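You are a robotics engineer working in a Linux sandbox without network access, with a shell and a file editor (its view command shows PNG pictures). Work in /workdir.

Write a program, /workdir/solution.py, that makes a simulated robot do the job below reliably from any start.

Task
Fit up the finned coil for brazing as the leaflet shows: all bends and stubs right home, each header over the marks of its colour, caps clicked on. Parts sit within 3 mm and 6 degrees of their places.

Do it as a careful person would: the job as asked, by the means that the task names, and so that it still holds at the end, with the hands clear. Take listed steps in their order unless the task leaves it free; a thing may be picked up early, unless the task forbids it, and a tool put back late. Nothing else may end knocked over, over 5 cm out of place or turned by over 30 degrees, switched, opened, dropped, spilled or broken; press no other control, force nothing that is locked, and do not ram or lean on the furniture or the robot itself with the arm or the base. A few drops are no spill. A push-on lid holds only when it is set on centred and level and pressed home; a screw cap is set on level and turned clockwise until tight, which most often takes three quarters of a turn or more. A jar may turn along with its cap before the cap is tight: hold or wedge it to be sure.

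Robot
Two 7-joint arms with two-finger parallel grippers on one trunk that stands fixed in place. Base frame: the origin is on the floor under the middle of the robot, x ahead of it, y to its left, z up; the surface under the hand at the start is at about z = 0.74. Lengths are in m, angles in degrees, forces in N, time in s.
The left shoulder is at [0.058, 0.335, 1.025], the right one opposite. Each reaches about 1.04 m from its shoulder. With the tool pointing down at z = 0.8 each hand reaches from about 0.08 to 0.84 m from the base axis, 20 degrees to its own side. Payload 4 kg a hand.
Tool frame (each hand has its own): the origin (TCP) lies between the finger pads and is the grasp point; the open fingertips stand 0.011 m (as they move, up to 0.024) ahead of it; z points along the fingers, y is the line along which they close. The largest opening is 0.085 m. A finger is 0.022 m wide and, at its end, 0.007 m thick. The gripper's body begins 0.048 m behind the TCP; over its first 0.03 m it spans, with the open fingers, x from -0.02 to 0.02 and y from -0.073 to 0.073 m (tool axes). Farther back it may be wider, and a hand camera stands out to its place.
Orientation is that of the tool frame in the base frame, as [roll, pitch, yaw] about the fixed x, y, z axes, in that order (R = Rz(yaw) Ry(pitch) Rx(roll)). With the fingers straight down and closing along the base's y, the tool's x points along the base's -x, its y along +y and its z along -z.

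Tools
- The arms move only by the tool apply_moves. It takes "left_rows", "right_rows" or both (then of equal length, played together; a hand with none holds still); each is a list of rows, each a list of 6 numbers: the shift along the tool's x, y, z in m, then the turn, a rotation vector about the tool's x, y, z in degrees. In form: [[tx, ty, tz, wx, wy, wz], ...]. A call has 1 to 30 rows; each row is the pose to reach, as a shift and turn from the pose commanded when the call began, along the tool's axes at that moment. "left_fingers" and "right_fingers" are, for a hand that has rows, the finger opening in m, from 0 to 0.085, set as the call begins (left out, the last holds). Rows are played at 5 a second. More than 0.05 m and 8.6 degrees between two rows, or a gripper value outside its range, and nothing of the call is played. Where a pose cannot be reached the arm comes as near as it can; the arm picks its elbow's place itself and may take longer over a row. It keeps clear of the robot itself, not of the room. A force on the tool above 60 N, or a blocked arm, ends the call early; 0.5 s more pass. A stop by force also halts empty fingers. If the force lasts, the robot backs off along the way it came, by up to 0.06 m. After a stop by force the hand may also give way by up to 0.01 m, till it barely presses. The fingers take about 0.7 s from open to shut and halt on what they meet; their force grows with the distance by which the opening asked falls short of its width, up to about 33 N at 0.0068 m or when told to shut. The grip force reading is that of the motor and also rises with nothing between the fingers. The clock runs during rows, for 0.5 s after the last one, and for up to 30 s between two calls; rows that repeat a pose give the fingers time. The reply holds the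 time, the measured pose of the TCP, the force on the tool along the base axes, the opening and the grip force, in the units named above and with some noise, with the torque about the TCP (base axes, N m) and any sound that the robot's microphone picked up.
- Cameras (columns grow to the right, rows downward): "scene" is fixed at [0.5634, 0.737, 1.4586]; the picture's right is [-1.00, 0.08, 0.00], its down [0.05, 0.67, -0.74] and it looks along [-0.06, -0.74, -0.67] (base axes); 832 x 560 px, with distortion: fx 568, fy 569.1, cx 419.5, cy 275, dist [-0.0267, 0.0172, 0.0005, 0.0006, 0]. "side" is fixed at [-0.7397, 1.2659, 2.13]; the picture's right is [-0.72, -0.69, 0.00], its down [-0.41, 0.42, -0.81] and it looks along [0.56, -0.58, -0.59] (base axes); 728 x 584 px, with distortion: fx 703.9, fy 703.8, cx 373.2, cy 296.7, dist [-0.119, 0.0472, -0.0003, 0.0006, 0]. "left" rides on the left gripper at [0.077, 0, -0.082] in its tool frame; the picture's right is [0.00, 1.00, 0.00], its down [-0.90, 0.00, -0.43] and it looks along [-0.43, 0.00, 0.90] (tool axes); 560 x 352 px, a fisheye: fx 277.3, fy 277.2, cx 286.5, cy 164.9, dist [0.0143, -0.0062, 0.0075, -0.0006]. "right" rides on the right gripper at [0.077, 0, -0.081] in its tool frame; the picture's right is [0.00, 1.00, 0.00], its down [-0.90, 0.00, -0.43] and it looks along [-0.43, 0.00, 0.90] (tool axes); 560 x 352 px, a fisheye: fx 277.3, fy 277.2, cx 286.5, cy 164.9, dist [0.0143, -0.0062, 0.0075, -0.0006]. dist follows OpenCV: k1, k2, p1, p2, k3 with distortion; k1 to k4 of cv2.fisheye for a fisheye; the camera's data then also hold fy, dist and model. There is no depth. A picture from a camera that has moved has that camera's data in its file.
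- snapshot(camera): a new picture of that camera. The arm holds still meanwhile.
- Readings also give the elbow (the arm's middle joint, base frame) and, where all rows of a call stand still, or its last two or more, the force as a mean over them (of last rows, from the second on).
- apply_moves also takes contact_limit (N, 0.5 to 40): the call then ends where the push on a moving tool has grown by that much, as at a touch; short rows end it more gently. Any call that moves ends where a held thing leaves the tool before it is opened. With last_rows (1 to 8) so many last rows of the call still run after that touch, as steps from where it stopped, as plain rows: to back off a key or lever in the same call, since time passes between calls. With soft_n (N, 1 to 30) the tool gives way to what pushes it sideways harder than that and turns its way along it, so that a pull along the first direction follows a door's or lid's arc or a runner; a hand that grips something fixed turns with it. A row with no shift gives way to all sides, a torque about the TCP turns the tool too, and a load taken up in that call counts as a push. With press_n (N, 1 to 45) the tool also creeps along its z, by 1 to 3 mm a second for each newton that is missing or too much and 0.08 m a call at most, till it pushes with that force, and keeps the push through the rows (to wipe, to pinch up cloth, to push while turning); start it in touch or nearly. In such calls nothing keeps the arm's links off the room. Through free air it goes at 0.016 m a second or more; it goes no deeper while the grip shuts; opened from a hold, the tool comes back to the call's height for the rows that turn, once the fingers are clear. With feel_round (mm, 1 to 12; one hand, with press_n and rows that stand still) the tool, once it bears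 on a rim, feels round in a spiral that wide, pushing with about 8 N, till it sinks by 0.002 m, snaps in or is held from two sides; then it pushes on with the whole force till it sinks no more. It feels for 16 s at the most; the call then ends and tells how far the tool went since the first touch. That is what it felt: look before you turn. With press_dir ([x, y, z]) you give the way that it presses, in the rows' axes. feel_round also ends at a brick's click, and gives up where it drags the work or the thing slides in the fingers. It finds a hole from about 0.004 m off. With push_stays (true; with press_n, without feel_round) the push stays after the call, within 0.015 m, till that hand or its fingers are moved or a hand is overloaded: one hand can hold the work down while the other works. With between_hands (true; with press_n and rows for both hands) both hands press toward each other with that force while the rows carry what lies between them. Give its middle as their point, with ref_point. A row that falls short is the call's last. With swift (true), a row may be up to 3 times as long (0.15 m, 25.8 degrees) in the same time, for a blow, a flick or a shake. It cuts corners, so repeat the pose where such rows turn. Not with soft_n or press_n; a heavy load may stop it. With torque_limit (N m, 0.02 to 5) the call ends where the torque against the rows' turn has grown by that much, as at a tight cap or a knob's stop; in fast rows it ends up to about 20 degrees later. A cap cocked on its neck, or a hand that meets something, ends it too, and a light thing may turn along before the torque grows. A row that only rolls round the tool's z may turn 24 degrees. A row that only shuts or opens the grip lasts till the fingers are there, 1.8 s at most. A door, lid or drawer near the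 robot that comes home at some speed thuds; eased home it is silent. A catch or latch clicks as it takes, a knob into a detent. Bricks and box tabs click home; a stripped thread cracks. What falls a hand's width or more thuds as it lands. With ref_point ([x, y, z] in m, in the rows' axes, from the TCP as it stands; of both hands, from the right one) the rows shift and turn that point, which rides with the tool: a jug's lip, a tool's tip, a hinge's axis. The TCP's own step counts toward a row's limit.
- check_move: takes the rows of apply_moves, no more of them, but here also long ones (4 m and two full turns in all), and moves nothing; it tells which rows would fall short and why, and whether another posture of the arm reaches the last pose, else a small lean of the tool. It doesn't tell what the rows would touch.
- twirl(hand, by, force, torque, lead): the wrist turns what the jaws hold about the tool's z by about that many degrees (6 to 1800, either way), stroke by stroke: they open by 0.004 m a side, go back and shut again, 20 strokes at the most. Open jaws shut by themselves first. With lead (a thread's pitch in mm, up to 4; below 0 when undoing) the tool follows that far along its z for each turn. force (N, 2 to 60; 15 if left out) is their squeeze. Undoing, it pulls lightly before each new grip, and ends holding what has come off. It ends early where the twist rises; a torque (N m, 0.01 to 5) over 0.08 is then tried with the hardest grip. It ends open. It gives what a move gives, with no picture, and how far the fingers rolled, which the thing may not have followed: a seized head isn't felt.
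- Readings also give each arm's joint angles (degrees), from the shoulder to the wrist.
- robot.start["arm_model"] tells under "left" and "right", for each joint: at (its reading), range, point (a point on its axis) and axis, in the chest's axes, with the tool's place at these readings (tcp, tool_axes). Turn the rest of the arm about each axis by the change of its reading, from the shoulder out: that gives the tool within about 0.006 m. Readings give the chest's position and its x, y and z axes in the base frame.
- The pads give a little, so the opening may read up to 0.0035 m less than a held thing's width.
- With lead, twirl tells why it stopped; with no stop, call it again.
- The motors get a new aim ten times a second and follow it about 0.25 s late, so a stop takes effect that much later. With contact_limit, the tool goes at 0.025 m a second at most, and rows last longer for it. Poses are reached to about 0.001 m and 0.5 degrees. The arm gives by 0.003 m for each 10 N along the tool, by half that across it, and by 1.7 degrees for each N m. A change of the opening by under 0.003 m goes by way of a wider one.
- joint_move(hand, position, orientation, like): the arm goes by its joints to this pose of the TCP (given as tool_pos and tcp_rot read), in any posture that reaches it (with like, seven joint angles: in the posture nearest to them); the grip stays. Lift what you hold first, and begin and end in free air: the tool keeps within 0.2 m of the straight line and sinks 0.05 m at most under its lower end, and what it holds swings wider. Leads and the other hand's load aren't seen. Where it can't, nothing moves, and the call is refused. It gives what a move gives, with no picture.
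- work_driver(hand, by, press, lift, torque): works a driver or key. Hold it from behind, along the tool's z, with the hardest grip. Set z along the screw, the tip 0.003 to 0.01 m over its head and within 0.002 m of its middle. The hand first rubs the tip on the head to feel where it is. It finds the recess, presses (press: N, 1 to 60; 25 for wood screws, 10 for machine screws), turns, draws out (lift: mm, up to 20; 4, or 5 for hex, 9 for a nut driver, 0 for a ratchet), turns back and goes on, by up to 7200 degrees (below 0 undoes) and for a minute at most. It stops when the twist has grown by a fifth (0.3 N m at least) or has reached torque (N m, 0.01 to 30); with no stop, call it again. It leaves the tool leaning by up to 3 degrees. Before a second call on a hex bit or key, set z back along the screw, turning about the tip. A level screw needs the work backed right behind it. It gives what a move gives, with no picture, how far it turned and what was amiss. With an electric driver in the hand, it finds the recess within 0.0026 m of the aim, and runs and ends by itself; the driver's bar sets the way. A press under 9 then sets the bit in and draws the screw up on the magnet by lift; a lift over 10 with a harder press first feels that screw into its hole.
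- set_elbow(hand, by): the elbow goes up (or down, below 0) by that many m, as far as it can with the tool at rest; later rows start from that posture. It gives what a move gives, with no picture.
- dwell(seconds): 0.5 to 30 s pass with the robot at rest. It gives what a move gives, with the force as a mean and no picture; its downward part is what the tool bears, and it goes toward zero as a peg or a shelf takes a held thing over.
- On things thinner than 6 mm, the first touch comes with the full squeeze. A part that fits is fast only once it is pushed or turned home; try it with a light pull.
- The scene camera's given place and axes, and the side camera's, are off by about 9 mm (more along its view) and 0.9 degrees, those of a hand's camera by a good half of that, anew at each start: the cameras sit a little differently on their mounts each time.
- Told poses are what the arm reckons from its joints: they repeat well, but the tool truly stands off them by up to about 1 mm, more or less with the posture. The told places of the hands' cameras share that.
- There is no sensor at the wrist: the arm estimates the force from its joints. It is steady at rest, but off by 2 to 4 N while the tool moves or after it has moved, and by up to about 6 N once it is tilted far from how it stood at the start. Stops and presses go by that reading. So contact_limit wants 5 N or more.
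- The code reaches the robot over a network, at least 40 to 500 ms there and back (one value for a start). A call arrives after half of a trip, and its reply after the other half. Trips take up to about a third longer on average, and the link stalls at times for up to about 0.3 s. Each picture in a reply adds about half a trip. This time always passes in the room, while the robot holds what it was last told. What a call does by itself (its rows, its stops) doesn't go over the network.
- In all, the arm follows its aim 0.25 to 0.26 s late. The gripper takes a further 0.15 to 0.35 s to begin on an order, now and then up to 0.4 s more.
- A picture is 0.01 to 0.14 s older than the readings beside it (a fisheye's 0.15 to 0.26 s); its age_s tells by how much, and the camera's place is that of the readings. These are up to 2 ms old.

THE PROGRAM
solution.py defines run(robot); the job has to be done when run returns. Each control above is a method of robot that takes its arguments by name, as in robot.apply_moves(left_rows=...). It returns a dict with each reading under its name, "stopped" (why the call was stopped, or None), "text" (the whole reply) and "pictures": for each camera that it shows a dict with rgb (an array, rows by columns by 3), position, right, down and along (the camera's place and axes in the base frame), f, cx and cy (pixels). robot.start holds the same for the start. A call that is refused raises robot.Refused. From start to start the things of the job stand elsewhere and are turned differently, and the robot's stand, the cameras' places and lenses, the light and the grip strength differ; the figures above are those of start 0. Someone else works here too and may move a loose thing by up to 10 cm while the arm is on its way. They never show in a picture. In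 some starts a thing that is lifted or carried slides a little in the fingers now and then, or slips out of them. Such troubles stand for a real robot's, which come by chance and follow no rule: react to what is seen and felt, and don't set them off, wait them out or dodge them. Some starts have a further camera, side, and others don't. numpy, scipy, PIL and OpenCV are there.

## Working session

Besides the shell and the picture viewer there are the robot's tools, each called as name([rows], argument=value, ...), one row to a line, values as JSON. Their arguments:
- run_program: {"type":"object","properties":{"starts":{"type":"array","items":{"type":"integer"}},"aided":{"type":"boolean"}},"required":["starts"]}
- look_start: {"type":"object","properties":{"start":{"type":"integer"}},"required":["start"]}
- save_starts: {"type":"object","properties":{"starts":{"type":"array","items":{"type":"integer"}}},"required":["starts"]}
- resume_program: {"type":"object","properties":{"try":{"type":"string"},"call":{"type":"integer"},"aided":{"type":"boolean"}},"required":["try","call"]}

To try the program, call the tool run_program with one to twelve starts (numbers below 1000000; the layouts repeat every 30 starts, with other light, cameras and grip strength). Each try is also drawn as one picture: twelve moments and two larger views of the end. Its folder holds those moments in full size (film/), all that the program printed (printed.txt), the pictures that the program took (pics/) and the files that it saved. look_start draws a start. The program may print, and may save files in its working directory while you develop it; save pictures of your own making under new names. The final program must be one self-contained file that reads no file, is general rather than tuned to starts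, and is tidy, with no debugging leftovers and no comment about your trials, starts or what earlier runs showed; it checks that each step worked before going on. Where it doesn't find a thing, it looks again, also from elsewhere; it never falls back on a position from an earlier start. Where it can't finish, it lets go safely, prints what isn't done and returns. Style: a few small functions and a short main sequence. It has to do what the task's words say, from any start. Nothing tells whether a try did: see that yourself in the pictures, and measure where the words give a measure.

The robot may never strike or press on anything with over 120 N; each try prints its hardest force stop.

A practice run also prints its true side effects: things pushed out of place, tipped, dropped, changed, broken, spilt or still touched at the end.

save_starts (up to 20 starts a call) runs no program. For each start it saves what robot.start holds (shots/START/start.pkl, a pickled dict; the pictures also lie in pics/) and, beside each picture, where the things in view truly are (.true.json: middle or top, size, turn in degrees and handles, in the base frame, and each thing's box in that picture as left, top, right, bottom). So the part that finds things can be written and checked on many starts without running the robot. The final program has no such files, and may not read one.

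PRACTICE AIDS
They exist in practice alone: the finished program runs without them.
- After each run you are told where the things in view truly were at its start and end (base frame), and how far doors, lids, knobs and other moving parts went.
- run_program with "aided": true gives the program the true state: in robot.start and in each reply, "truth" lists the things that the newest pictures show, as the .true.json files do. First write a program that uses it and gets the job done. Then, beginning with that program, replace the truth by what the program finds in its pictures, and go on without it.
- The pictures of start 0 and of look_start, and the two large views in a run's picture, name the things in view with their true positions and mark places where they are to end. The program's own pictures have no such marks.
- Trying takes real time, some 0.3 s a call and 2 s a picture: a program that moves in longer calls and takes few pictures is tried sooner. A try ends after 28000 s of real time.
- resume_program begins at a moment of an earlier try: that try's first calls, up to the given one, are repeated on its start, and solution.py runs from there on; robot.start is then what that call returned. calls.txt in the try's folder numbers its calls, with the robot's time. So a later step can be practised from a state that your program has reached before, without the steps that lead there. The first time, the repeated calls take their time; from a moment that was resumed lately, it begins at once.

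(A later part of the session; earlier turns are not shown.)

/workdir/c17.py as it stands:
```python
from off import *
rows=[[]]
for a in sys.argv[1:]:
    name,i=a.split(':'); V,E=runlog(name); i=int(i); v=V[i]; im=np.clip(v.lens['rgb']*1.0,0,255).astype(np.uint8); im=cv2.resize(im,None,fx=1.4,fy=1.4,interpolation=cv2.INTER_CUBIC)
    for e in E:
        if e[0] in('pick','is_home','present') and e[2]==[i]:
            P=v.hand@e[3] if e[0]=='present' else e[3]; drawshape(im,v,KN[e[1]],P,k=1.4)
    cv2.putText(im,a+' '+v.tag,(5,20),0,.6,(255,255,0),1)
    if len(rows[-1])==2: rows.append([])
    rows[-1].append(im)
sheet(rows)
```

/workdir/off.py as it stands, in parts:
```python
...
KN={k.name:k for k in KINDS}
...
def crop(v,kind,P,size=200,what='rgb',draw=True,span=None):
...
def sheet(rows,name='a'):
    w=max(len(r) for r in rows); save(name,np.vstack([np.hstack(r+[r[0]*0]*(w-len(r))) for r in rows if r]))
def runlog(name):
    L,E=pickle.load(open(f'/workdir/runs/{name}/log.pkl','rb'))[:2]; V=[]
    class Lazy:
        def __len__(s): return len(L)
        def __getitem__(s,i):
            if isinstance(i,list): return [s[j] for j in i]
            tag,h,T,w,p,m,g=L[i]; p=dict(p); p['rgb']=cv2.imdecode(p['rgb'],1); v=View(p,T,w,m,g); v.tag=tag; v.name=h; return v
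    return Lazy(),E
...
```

```bash
cd /workdir; for s in 5 18 6 15 16; do echo == $s; grep  "DROP\|TROUBLE\|SURVEY\|shade\|inspect" runs/018_start$s/dev.txt | cut -c1-210 | if [ $s = 15 ]; then tail -32; elif [ $s = 16 ]; then sed -n 5,36p; elif [ $s = 6 ]; then sed -n 14,24p; else head -9; fi; done
```

```text
== 5
SURVEY v0-22 filled 0 loose 20 real 305 [('blue header', [0.646, -0.269, 0.746], 6)]
DROP short bend at [ 0.48  -0.005  0.966]
TROUBLE the left arm was held up, or lost its load [ 0.4806 -0.005 ] after v 45
SURVEY v46-74 filled 11 loose 9 real 1268 [('blue header', [0.646, -0.27, 0.746], 6), ('short bend', [0.482, 0.025, 0.838], 90)]
   inspect short bend v75-79 lean 90 90 gap 0.4
TROUBLE no grip leads the short bend to its place [ 0.4830667  -0.02087637] after v 79
SURVEY v80-108 filled 11 loose 9 real 1556 [('blue header', [0.646, -0.27, 0.746], 5), ('short bend', [0.482, 0.025, 0.838], 90)]
   inspect short bend v109-113 lean 90 90 gap 0.3
TROUBLE no grip leads the short bend to its place [ 0.48296276 -0.02079908] after v 113
== 18
SURVEY v0-22 filled 0 loose 20 real 494 [('blue header', [0.637, -0.357, 0.746], 7)]
DROP short bend at [0.449 0.122 0.968]
TROUBLE the left arm was held up, or lost its load [0.4482 0.1217] after v 35
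SURVEY v36-64 filled 6 loose 14 real 1045 [('blue header', [0.637, -0.357, 0.746], 8), ('red cap', [0.321, -0.453, 0.742], 23)]
DROP short bend at [ 0.464 -0.038  0.967]
TROUBLE the left arm was held up, or lost its load [ 0.464  -0.0379] after v 73
SURVEY v74-102 filled 10 loose 9 real 1478 [('blue header', [0.637, -0.357, 0.746], 7)]
   inspect short bend v104-108 lean 0 0 gap 1.3
TROUBLE no loose short bend is in sight [0.26835819 0.07969149] after v 110
== 6
   shade red cap 0.0167 0.96
   shade red cap 0 0.70
   inspect red cap v170-174 lean 25 29 gap 1.8
   shade blue cap 0.0167 0.99
   shade blue cap 0 0.70
   inspect blue cap v177-181 lean 0 0 gap 0.4
DROP blue cap at [ 0.621 -0.064  1.013]
TROUBLE dropped [ 0.62110671 -0.06398282] after v 182
SURVEY v183-211 filled 19 loose 0 real 3610 []
TROUBLE no loose blue cap is in sight [ 0.57034692 -0.02235301] after v 211
SURVEY v212-240 filled 19 loose 0 real 3897 []
== 15
TROUBLE the fingers missed the red cap [ 0.33360963 -0.26593322] after v 406
SURVEY v407-434 filled 18 loose 2 real 5485 [('red cap', [0.34, -0.275, 0.749], 66), ('blue cap', [0.433, -0.292, 0.761], 0)]
   shade red cap 0.0167 0.88
   shade red cap 0 0.70
   inspect red cap v435-439 lean 66 70 gap 2.4
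   shade red cap 0.0167 0.89
   shade red cap 0 0.70
   inspect red cap v441-445 lean 90 0 gap 10.6
TROUBLE a red cap is not where it was [ 0.38086837 -0.43174928] after v 446
SURVEY v447-475 filled 18 loose 2 real 5830 [('red cap', [0.38, -0.439, 0.752], 90), ('blue cap', [0.433, -0.292, 0.761], 0)]
   shade red cap 0.0167 0.89
   shade red cap 0 0.70
   inspect red cap v476-480 lean 90 0 gap 4.3
TROUBLE the red cap does not go in [0.49369566 0.24072869] after v 482
SURVEY v483-511 filled 18 loose 2 real 6214 [('red cap', [0.573, -0.424, 0.751], 90), ('blue cap', [0.433, -0.292, 0.761], 0)]
   shade red cap 0.0167 0.93
   shade red cap 0 0.32
   inspect red cap v512-516 lean 90 90 gap 1.4
   shade red cap 0.0167 0.70
   shade red cap 0 1.25
   inspect red cap v518-522 lean 90 90 gap 4.1
TROUBLE a red cap is not where it was [ 0.45648856 -0.42997374] after v 523
SURVEY v524-551 filled 18 loose 2 real 6559 [('red cap', [0.449, -0.428, 0.748], 66), ('blue cap', [0.433, -0.292, 0.76], 0)]
   shade red cap 0.0167 0.88
   shade red cap 0 0.70
   inspect red cap v552-556 lean 66 0 gap 6.1
TROUBLE a red cap is not where it was [ 0.4560906  -0.42804682] after v 557
SURVEY v558-586 filled 18 loose 2 real 6845 [('red cap', [0.449, -0.428, 0.751], 90), ('blue cap', [0.433, -0.292, 0.761], 0)]
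   shade red cap 0.0167 0.89
   shade red cap 0 0.70
   inspect red cap v587-591 lean 90 0 gap 4.0
TROUBLE a red cap is not where it was [ 0.45597076 -0.42797203] after v 592
== 16
   inspect short bend v63-67 lean 9 10 gap 0.8
   shade red cap 0.0167 0.99
   shade red cap 0 0.70
   inspect red cap v94-98 lean 0 0 gap 1.2
DROP red cap at [ 0.45  -0.268  0.837]
TROUBLE the right arm was held up, or lost its load [ 0.4507 -0.2687] after v 99
SURVEY v100-128 filled 18 loose 2 real 2597 [('red cap', [0.496, -0.277, 0.756], 56), ('blue cap', [0.37, -0.359, 0.76], 0)]
   shade red cap 0.0167 0.88
   shade red cap 0 0.54
   inspect red cap v129-133 lean 56 90 gap 4.2
TROUBLE a red cap is not where it was [ 0.49637175 -0.26995875] after v 134
SURVEY v135-163 filled 18 loose 2 real 2922 [('red cap', [0.497, -0.262, 0.76], 90), ('blue cap', [0.37, -0.359, 0.761], 0)]
   shade red cap 0.0167 0.99
   shade red cap 0 0.70
   inspect red cap v164-168 lean 90 0 gap 4.0
TROUBLE a red cap is not where it was [ 0.49730604 -0.27004589] after v 169
SURVEY v170-198 filled 18 loose 2 real 3274 [('red cap', [0.505, -0.271, 0.759], 90), ('blue cap', [0.37, -0.359, 0.76], 0)]
   shade red cap 0.0167 0.81
   shade red cap 0 0.55
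   inspect red cap v199-203 lean 90 90 gap 1.6
TROUBLE the red cap does not go in [0.4070608  0.18227488] after v 205
SURVEY v206-234 filled 18 loose 2 real 3784 [('red cap', [0.682, 0.304, 0.74], 0), ('blue cap', [0.37, -0.359, 0.761], 0)]
   shade red cap 0.0167 0.29
   shade red cap 0 0.70
   inspect red cap v235-239 lean 0 180 gap 1.2
DROP red cap at [0.611 0.328 0.82 ]
TROUBLE the left arm was held up, or lost its load [0.6115 0.3285] after v 240
SURVEY v241-269 filled 18 loose 2 real 4113 [('red cap', [0.711, 0.32, 0.748], 77), ('blue cap', [0.37, -0.36, 0.76], 0)]
   shade red cap 0.0167 0.76
   shade red cap 0 0.60
   inspect red cap v270-274 lean 77 85 gap 3.6
   shade blue cap 0.0167 1.00
```

```bash
cd /workdir; cat > c26.py <<'EOF'
from off import *
# crops round the result of inspect events: run:firstview ...
rows=[]
for a in sys.argv[1:]:
    name,i=a.split(':'); V,E=runlog(name); e=[e for e in E if e[0]=='inspect' and e[2][0]==int(i)][0]; k=KN[e[1]]
    r=[crop(v,k,e[4],size=210,span=(4 if 'cap' in k.name else 1.3)) for v in V[e[2]]]; cv2.putText(r[0],a[4:],(2,12),0,.45,(255,255,0),1); rows.append(r)
sheet(rows)
EOF
python c26.py 018_start5:75 018_start15:435 018_start15:441 018_start15:476 018_start15:518 018_start15:552 018_start16:129 018_start16:164
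```

```text
(no output)
```

View /workdir/tmp/a.png

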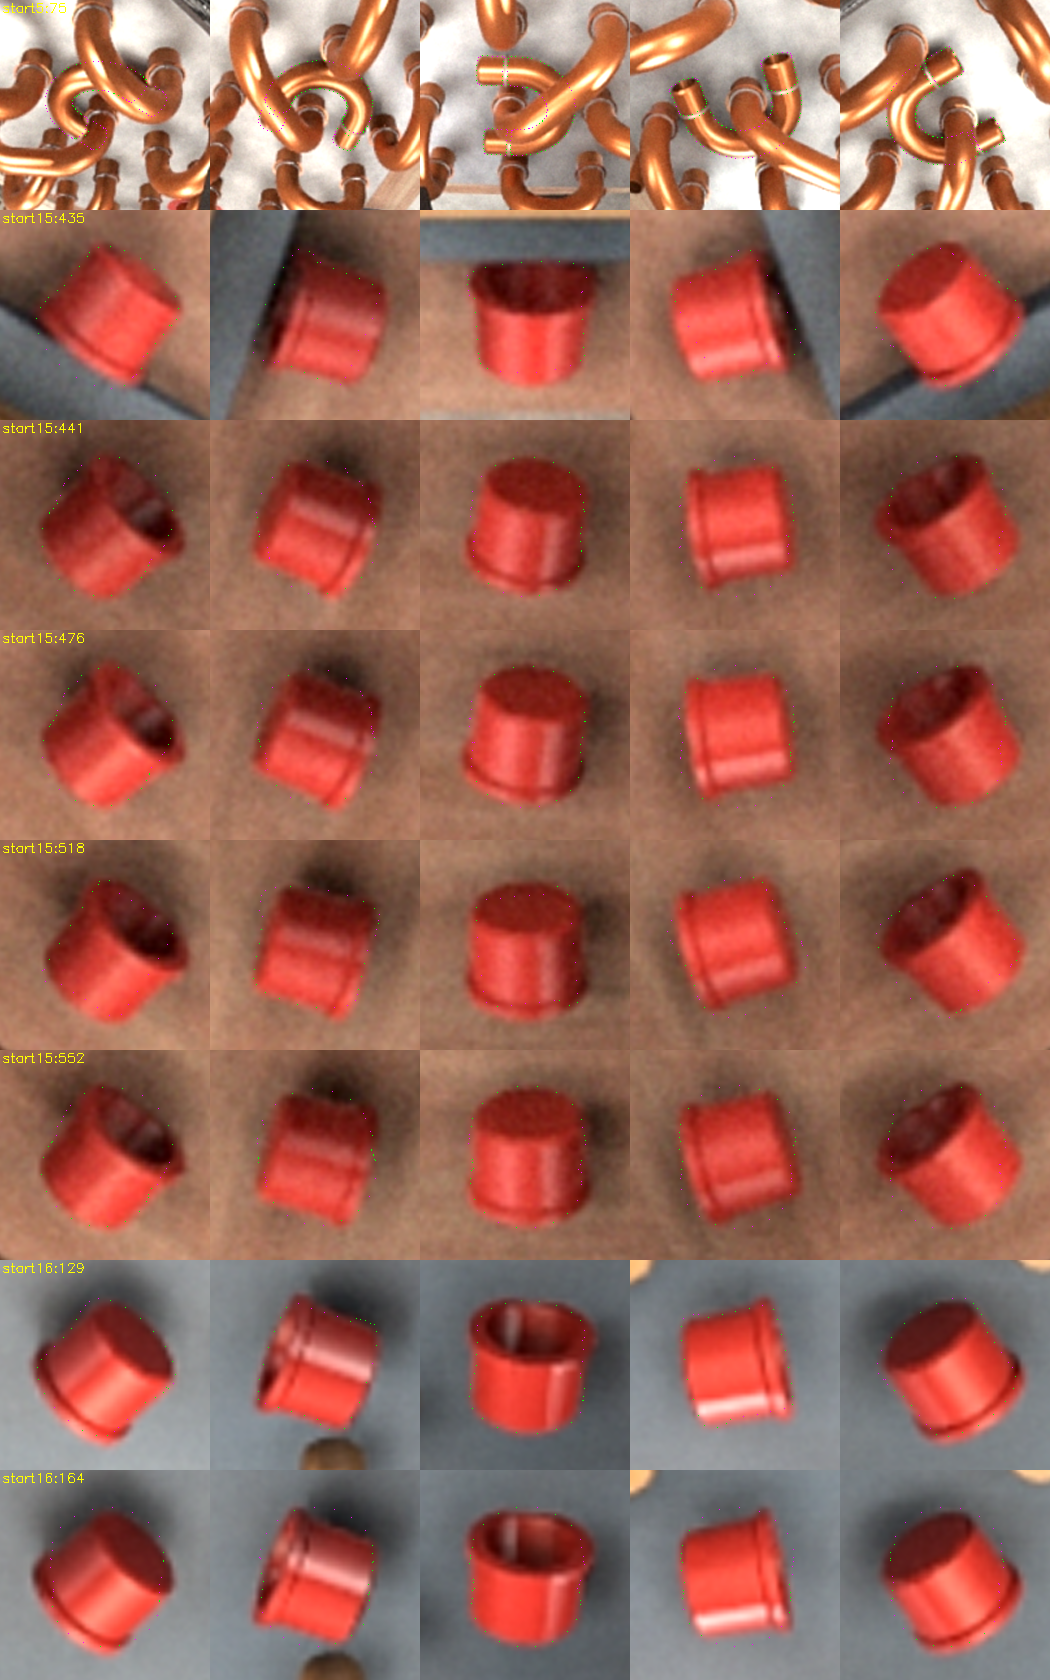

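```bash
cd /workdir; python c17.py 018_start18:98 018_start18:100 018_start6:207 018_start6:209; python - <<'EOF'
import cv2,glob,numpy as np
a=cv2.imread('/workdir/tmp/a.png'); f=sorted(glob.glob('/workdir/runs/018_start6/film/*')); print(f[-4:]); 
EOF
for s in 2 7 11 13 15 16 6 18 5; do grep -A2 "^DROP" runs/018_start$s/dev.txt | grep DROP | cut -c1-60 | tr '\n' ';'; echo; done
```

```text
['/workdir/runs/018_start6/film/08_3209s.png', '/workdir/runs/018_start6/film/09_4154s.png', '/workdir/runs/018_start6/film/10_5113s.png', '/workdir/runs/018_start6/film/11_6107s.png']
DROP stub at [ 0.65  -0.132  0.957];DROP stub at [ 0.468 -0.366  0.866];DROP stub at [0.537 0.142 0.942];DROP stub at [ 0.394 -0.531  0.839];DROP red header at [ 0.554 -0.329  0.904];
DROP long bend at [ 0.545 -0.004  0.927];DROP short bend at [0.539 0.127 0.938];DROP stub at [ 0.634 -0.357  0.907];DROP stub at [ 0.594 -0.042  0.972];DROP red header at [ 0.599 -0.005  0.966];DROP red header at [ 0.59  -0.004  0.988];DROP red header at [ 0.495 -0.481  0.868];
DROP short bend at [0.435 0.37  0.886];DROP short bend at [0.549 0.309 0.965];
DROP short bend at [0.636 0.143 0.885];DROP stub at [ 0.664 -0.124  0.918];
DROP long bend at [0.467 0.217 0.937];DROP long bend at [0.469 0.219 0.927];DROP short bend at [0.561 0.249 0.969];DROP short bend at [0.59  0.367 0.963];DROP short bend at [0.469 0.145 0.943];DROP short bend at [0.717 0.46  0.84 ];DROP short bend at [0.71  0.346 0.91 ];
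DROP short bend at [0.391 0.099 0.937];DROP red cap at [ 0.45  -0.268  0.837];DROP red cap at [0.611 0.328 0.82 ];DROP blue cap at [ 0.428 -0.308  0.837];
DROP long bend at [0.604 0.064 0.937];DROP red header at [0.596 0.239 0.976];DROP blue cap at [ 0.621 -0.064  1.013];
DROP short bend at [0.449 0.122 0.968];DROP short bend at [ 0.464 -0.038  0.967];
DROP short bend at [ 0.48  -0.005  0.966];
```

View /workdir/tmp/a.png

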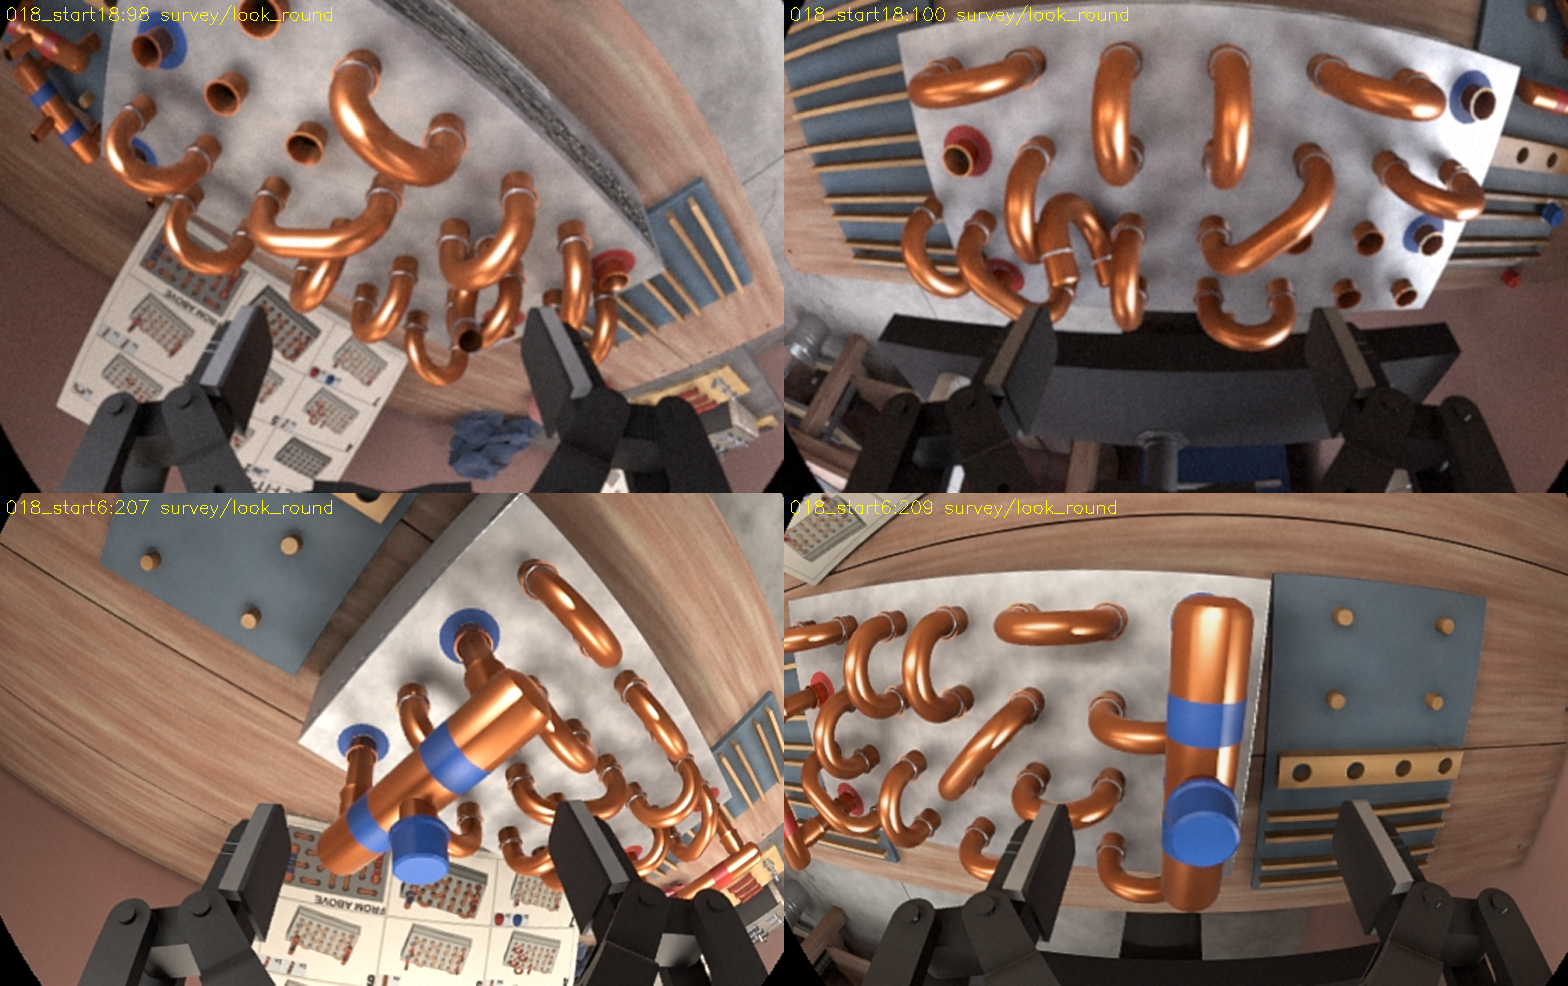

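```bash
cd /workdir; grep -B3 "^TROUBLE" runs/018_start11/dev.txt | cut -c1-200; grep "SURVEY" runs/018_start11/dev.txt | cut -c1-300; grep "fingers missed" -B2 runs/018_start{12,15}/dev.txt | cut -c10-170; for s in 2 7 15; do echo == $s; grep "^seat.*direct False\|^DROP\|^TROUBLE.*rest\|^seat.*lean [1-9][0-9]* tool" runs/018_start$s/dev.txt | cut -c1-118 | head -24; done
```

```text
   pick short bend v27 share 0.92 d [ 0.4 -0.3 -0.   0.1  0.1 -0.6] gap 0.8
      375.6 pick/grip [0.4355 0.3696 0.8017] F [1.1, 1.8, 0.3] w 0.0152  
DROP short bend at [0.435 0.37  0.886]
TROUBLE the left arm was held up, or lost its load [0.4355 0.3695] after v 27
--
      795.4 pick/grip [0.4985 0.3703 0.8027] F [1.7, 0.4, -1.5] w 0.0152  
DROP short bend at [0.549 0.309 0.965]
      803.1 insert/travel [0.5485 0.3092 0.9654] F [1.2, -0.4, -1.4] w 0.0405  thud
TROUBLE the left arm was held up, or lost its load [0.5485 0.3092] after v 61
--
   pick short bend v97 share 0.88 d [ 0.2 -0.2 -0.   0.1  0.  -0.8] gap 0.6
      1262.8 pick/grip [0.4368 0.47   0.8024] F [0.8, 1.2, 0.0] w 0.0156  
      1268.5 insert/travel [0.5102 0.4066 0.9136] F [1.2, -0.1, -1.1] w 0.0 (left hand): the held thing left the tool; the commanded pose is no 
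TROUBLE the left arm was held up, or lost its load [0.5102 0.4066] after v 97
--
   pick short bend v129 share 0.89 d [ 0.1  0.2 -0.  -0.   0.1 -0.4] gap 0.4
      1729.0 pick/grip [0.3737 0.4718 0.8019] F [1.5, -0.3, -0.7] w 0.0152  
      1734.4 insert/travel [0.4616 0.4325 0.8606] F [1.1, 1.1, -3.1] w 0.0 (left hand): the held thing left the tool; the commanded pose is no 
TROUBLE the left arm was held up, or lost its load [0.4616 0.4325] after v 129
SURVEY v0-22 filled 0 loose 20 real 483 [('blue header', [0.632, -0.172, 0.746], 6)]
SURVEY v28-56 filled 2 loose 18 real 912 [('blue header', [0.632, -0.172, 0.746], 6)]
SURVEY v62-90 filled 4 loose 16 real 1270 [('blue header', [0.632, -0.172, 0.746], 6), ('short bend', [0.621, 0.372, 0.751], 10), ('short bend', [0.624, 0.388, 0.779], 113)]
SURVEY v98-126 filled 7 loose 13 real 1933 [('blue header', [0.632, -0.172, 0.746], 6), ('short bend', [0.621, 0.371, 0.751], 10), ('short bend', [0.505, 0.4, 0.769], 90), ('short bend', [0.621, 0.386, 0.783], 121)]
start12/dev.txt-   pick long bend v66 share 0.78 d [-0.6 -0.2 -0.1  0.   0.   0.1] gap 0.7
start12/dev.txt-      749.0 pick/grip [ 0.6558 -0.4745  0.7654] F [0.2, -0.9, 0.2] w 0.0  
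start12/dev.txt:TROUBLE the fingers missed the long bend [ 0.62129449 -0.49948839] after v 66

start15/dev.txt-      5828.6 pick [ 0.3338 -0.2578  0.777 ] F [0.5, 0.8, 2.1] w 0.0377 in row 8 (right hand): the force on the tool changed by as much as  
start15/dev.txt-      5830.5 pick/grip [ 0.3336 -0.2566  0.7806] F [-1.6, 1.7, 21.8] w 0.0133  
start15/dev.txt:TROUBLE the fingers missed the red cap [ 0.33360963 -0.26593322] after v 406
== 2
DROP stub at [ 0.65  -0.132  0.957]
DROP stub at [ 0.468 -0.366  0.866]
DROP stub at [0.537 0.142 0.942]
seat 14 stub right cost 35.4 direct False from [ 0.6092 -0.4968  0.7472] lean 90 tool lean 0/0 home z 0.7663 real 2643
seat 14 stub right cost 22.8 direct True from [ 0.3464 -0.5299  0.7477] lean 90 tool lean 45/45 home z 0.8780 real 271
DROP stub at [ 0.394 -0.531  0.839]
seat 14 stub right cost 22.4 direct True from [ 0.3185 -0.5268  0.7483] lean 90 tool lean 45/45 home z 0.8980 real 305
seat 15 stub right cost 45.5 direct False from [ 0.65   -0.2036  0.7482] lean 90 tool lean 0/0 home z 0.7663 real 3155
seat 15 stub right cost 21.2 direct True from [ 0.4833 -0.5543  0.748 ] lean 90 tool lean 45/45 home z 0.8780 real 323
DROP red header at [ 0.554 -0.329  0.904]
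== 7
DROP long bend at [ 0.545 -0.004  0.927]
DROP short bend at [0.539 0.127 0.938]
DROP stub at [ 0.634 -0.357  0.907]
DROP stub at [ 0.594 -0.042  0.972]
seat 14 stub right cost 25.2 direct True from [ 0.7435 -0.3509  0.747 ] lean 77 tool lean 32/45 home z 0.8980 real 286
seat 15 stub right cost 44.8 direct False from [ 0.704  -0.3821  0.7479] lean 90 tool lean 0/0 home z 0.7663 real 2968
seat 15 stub right cost 24.2 direct True from [ 0.4639 -0.5028  0.7477] lean 90 tool lean 45/45 home z 0.8780 real 304
DROP red header at [ 0.599 -0.005  0.966]
seat 16 red header right cost 27.1 direct False from [ 0.5971 -0.0124  0.8325] lean 0 tool lean 30/30 home z 0.8118 re
DROP red header at [ 0.59  -0.004  0.988]
seat 16 red header right cost 31.0 direct False from [ 0.5975 -0.0123  0.8312] lean 0 tool lean 30/30 home z 0.8118 re
DROP red header at [ 0.495 -0.481  0.868]
== 15
DROP long bend at [0.467 0.217 0.937]
DROP long bend at [0.469 0.219 0.927]
seat 0 long bend left cost 8.6 direct True from [0.4677 0.2199 0.8369] lean 8 tool lean 8/0 home z 0.8825 real 1047
DROP short bend at [0.561 0.249 0.969]
DROP short bend at [0.59  0.367 0.963]
DROP short bend at [0.469 0.145 0.943]
seat 10 short bend left cost 50.8 direct False from [0.5956 0.3677 0.7692] lean 90 tool lean 0/0 home z 0.7678 real 28
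seat 10 short bend left cost 39.5 direct False from [0.5322 0.243  0.8346] lean 36 tool lean 12/48 home z 0.7701 real 
DROP short bend at [0.717 0.46  0.84 ]
DROP short bend at [0.71  0.346 0.91 ]
seat 10 short bend left cost 61.6 direct False from [0.755  0.2518 0.7481] lean 90 tool lean 0/0 home z 0.7678 real 37
seat 10 short bend left cost 34.7 direct False from [0.7898 0.3584 0.7481] lean 90 tool lean 42/48 home z 0.7701 real 
seat 10 short bend left cost 12.3 direct False from [0.7002 0.2666 0.7483] lean 90 tool lean 0/0 home z 0.7668 real 38
seat 10 short bend left cost 37.4 direct False from [0.7572 0.4425 0.7482] lean 90 tool lean 42/48 home z 0.7701 real 
seat 10 short bend left cost 38.6 direct False from [0.7243 0.3758 0.7482] lean 90 tool lean 42/48 home z 0.7701 real 
seat 10 short bend left cost 40.3 direct False from [0.7244 0.3783 0.7481] lean 90 tool lean 42/48 home z 0.7701 real 
TROUBLE the short bend does not come to rest as it should None after v 308
seat 10 short bend left cost 54.3 direct False from [0.7307 0.4036 0.7482] lean 90 tool lean 0/0 home z 0.7678 real 43
seat 10 short bend left cost 9.9 direct False from [0.687  0.3004 0.7482] lean 90 tool lean 0/0 home z 0.7668 real 441
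seat 10 short bend left cost 32.9 direct False from [0.7315 0.4282 0.7481] lean 90 tool lean 42/48 home z 0.7701 real 
seat 10 short bend left cost 35.8 direct False from [0.7289 0.3806 0.7482] lean 90 tool lean 42/48 home z 0.7701 real 
seat 11 short bend left cost 54.1 direct False from [0.6835 0.2986 0.7482] lean 90 tool lean 0/0 home z 0.7678 real 47
seat 11 short bend left cost 30.0 direct False from [0.7397 0.3366 0.7481] lean 90 tool lean 42/48 home z 0.7701 real 
seat 11 short bend left cost 35.4 direct False from [0.701  0.2716 0.7482] lean 90 tool lean 42/48 home z 0.7701 real 
```

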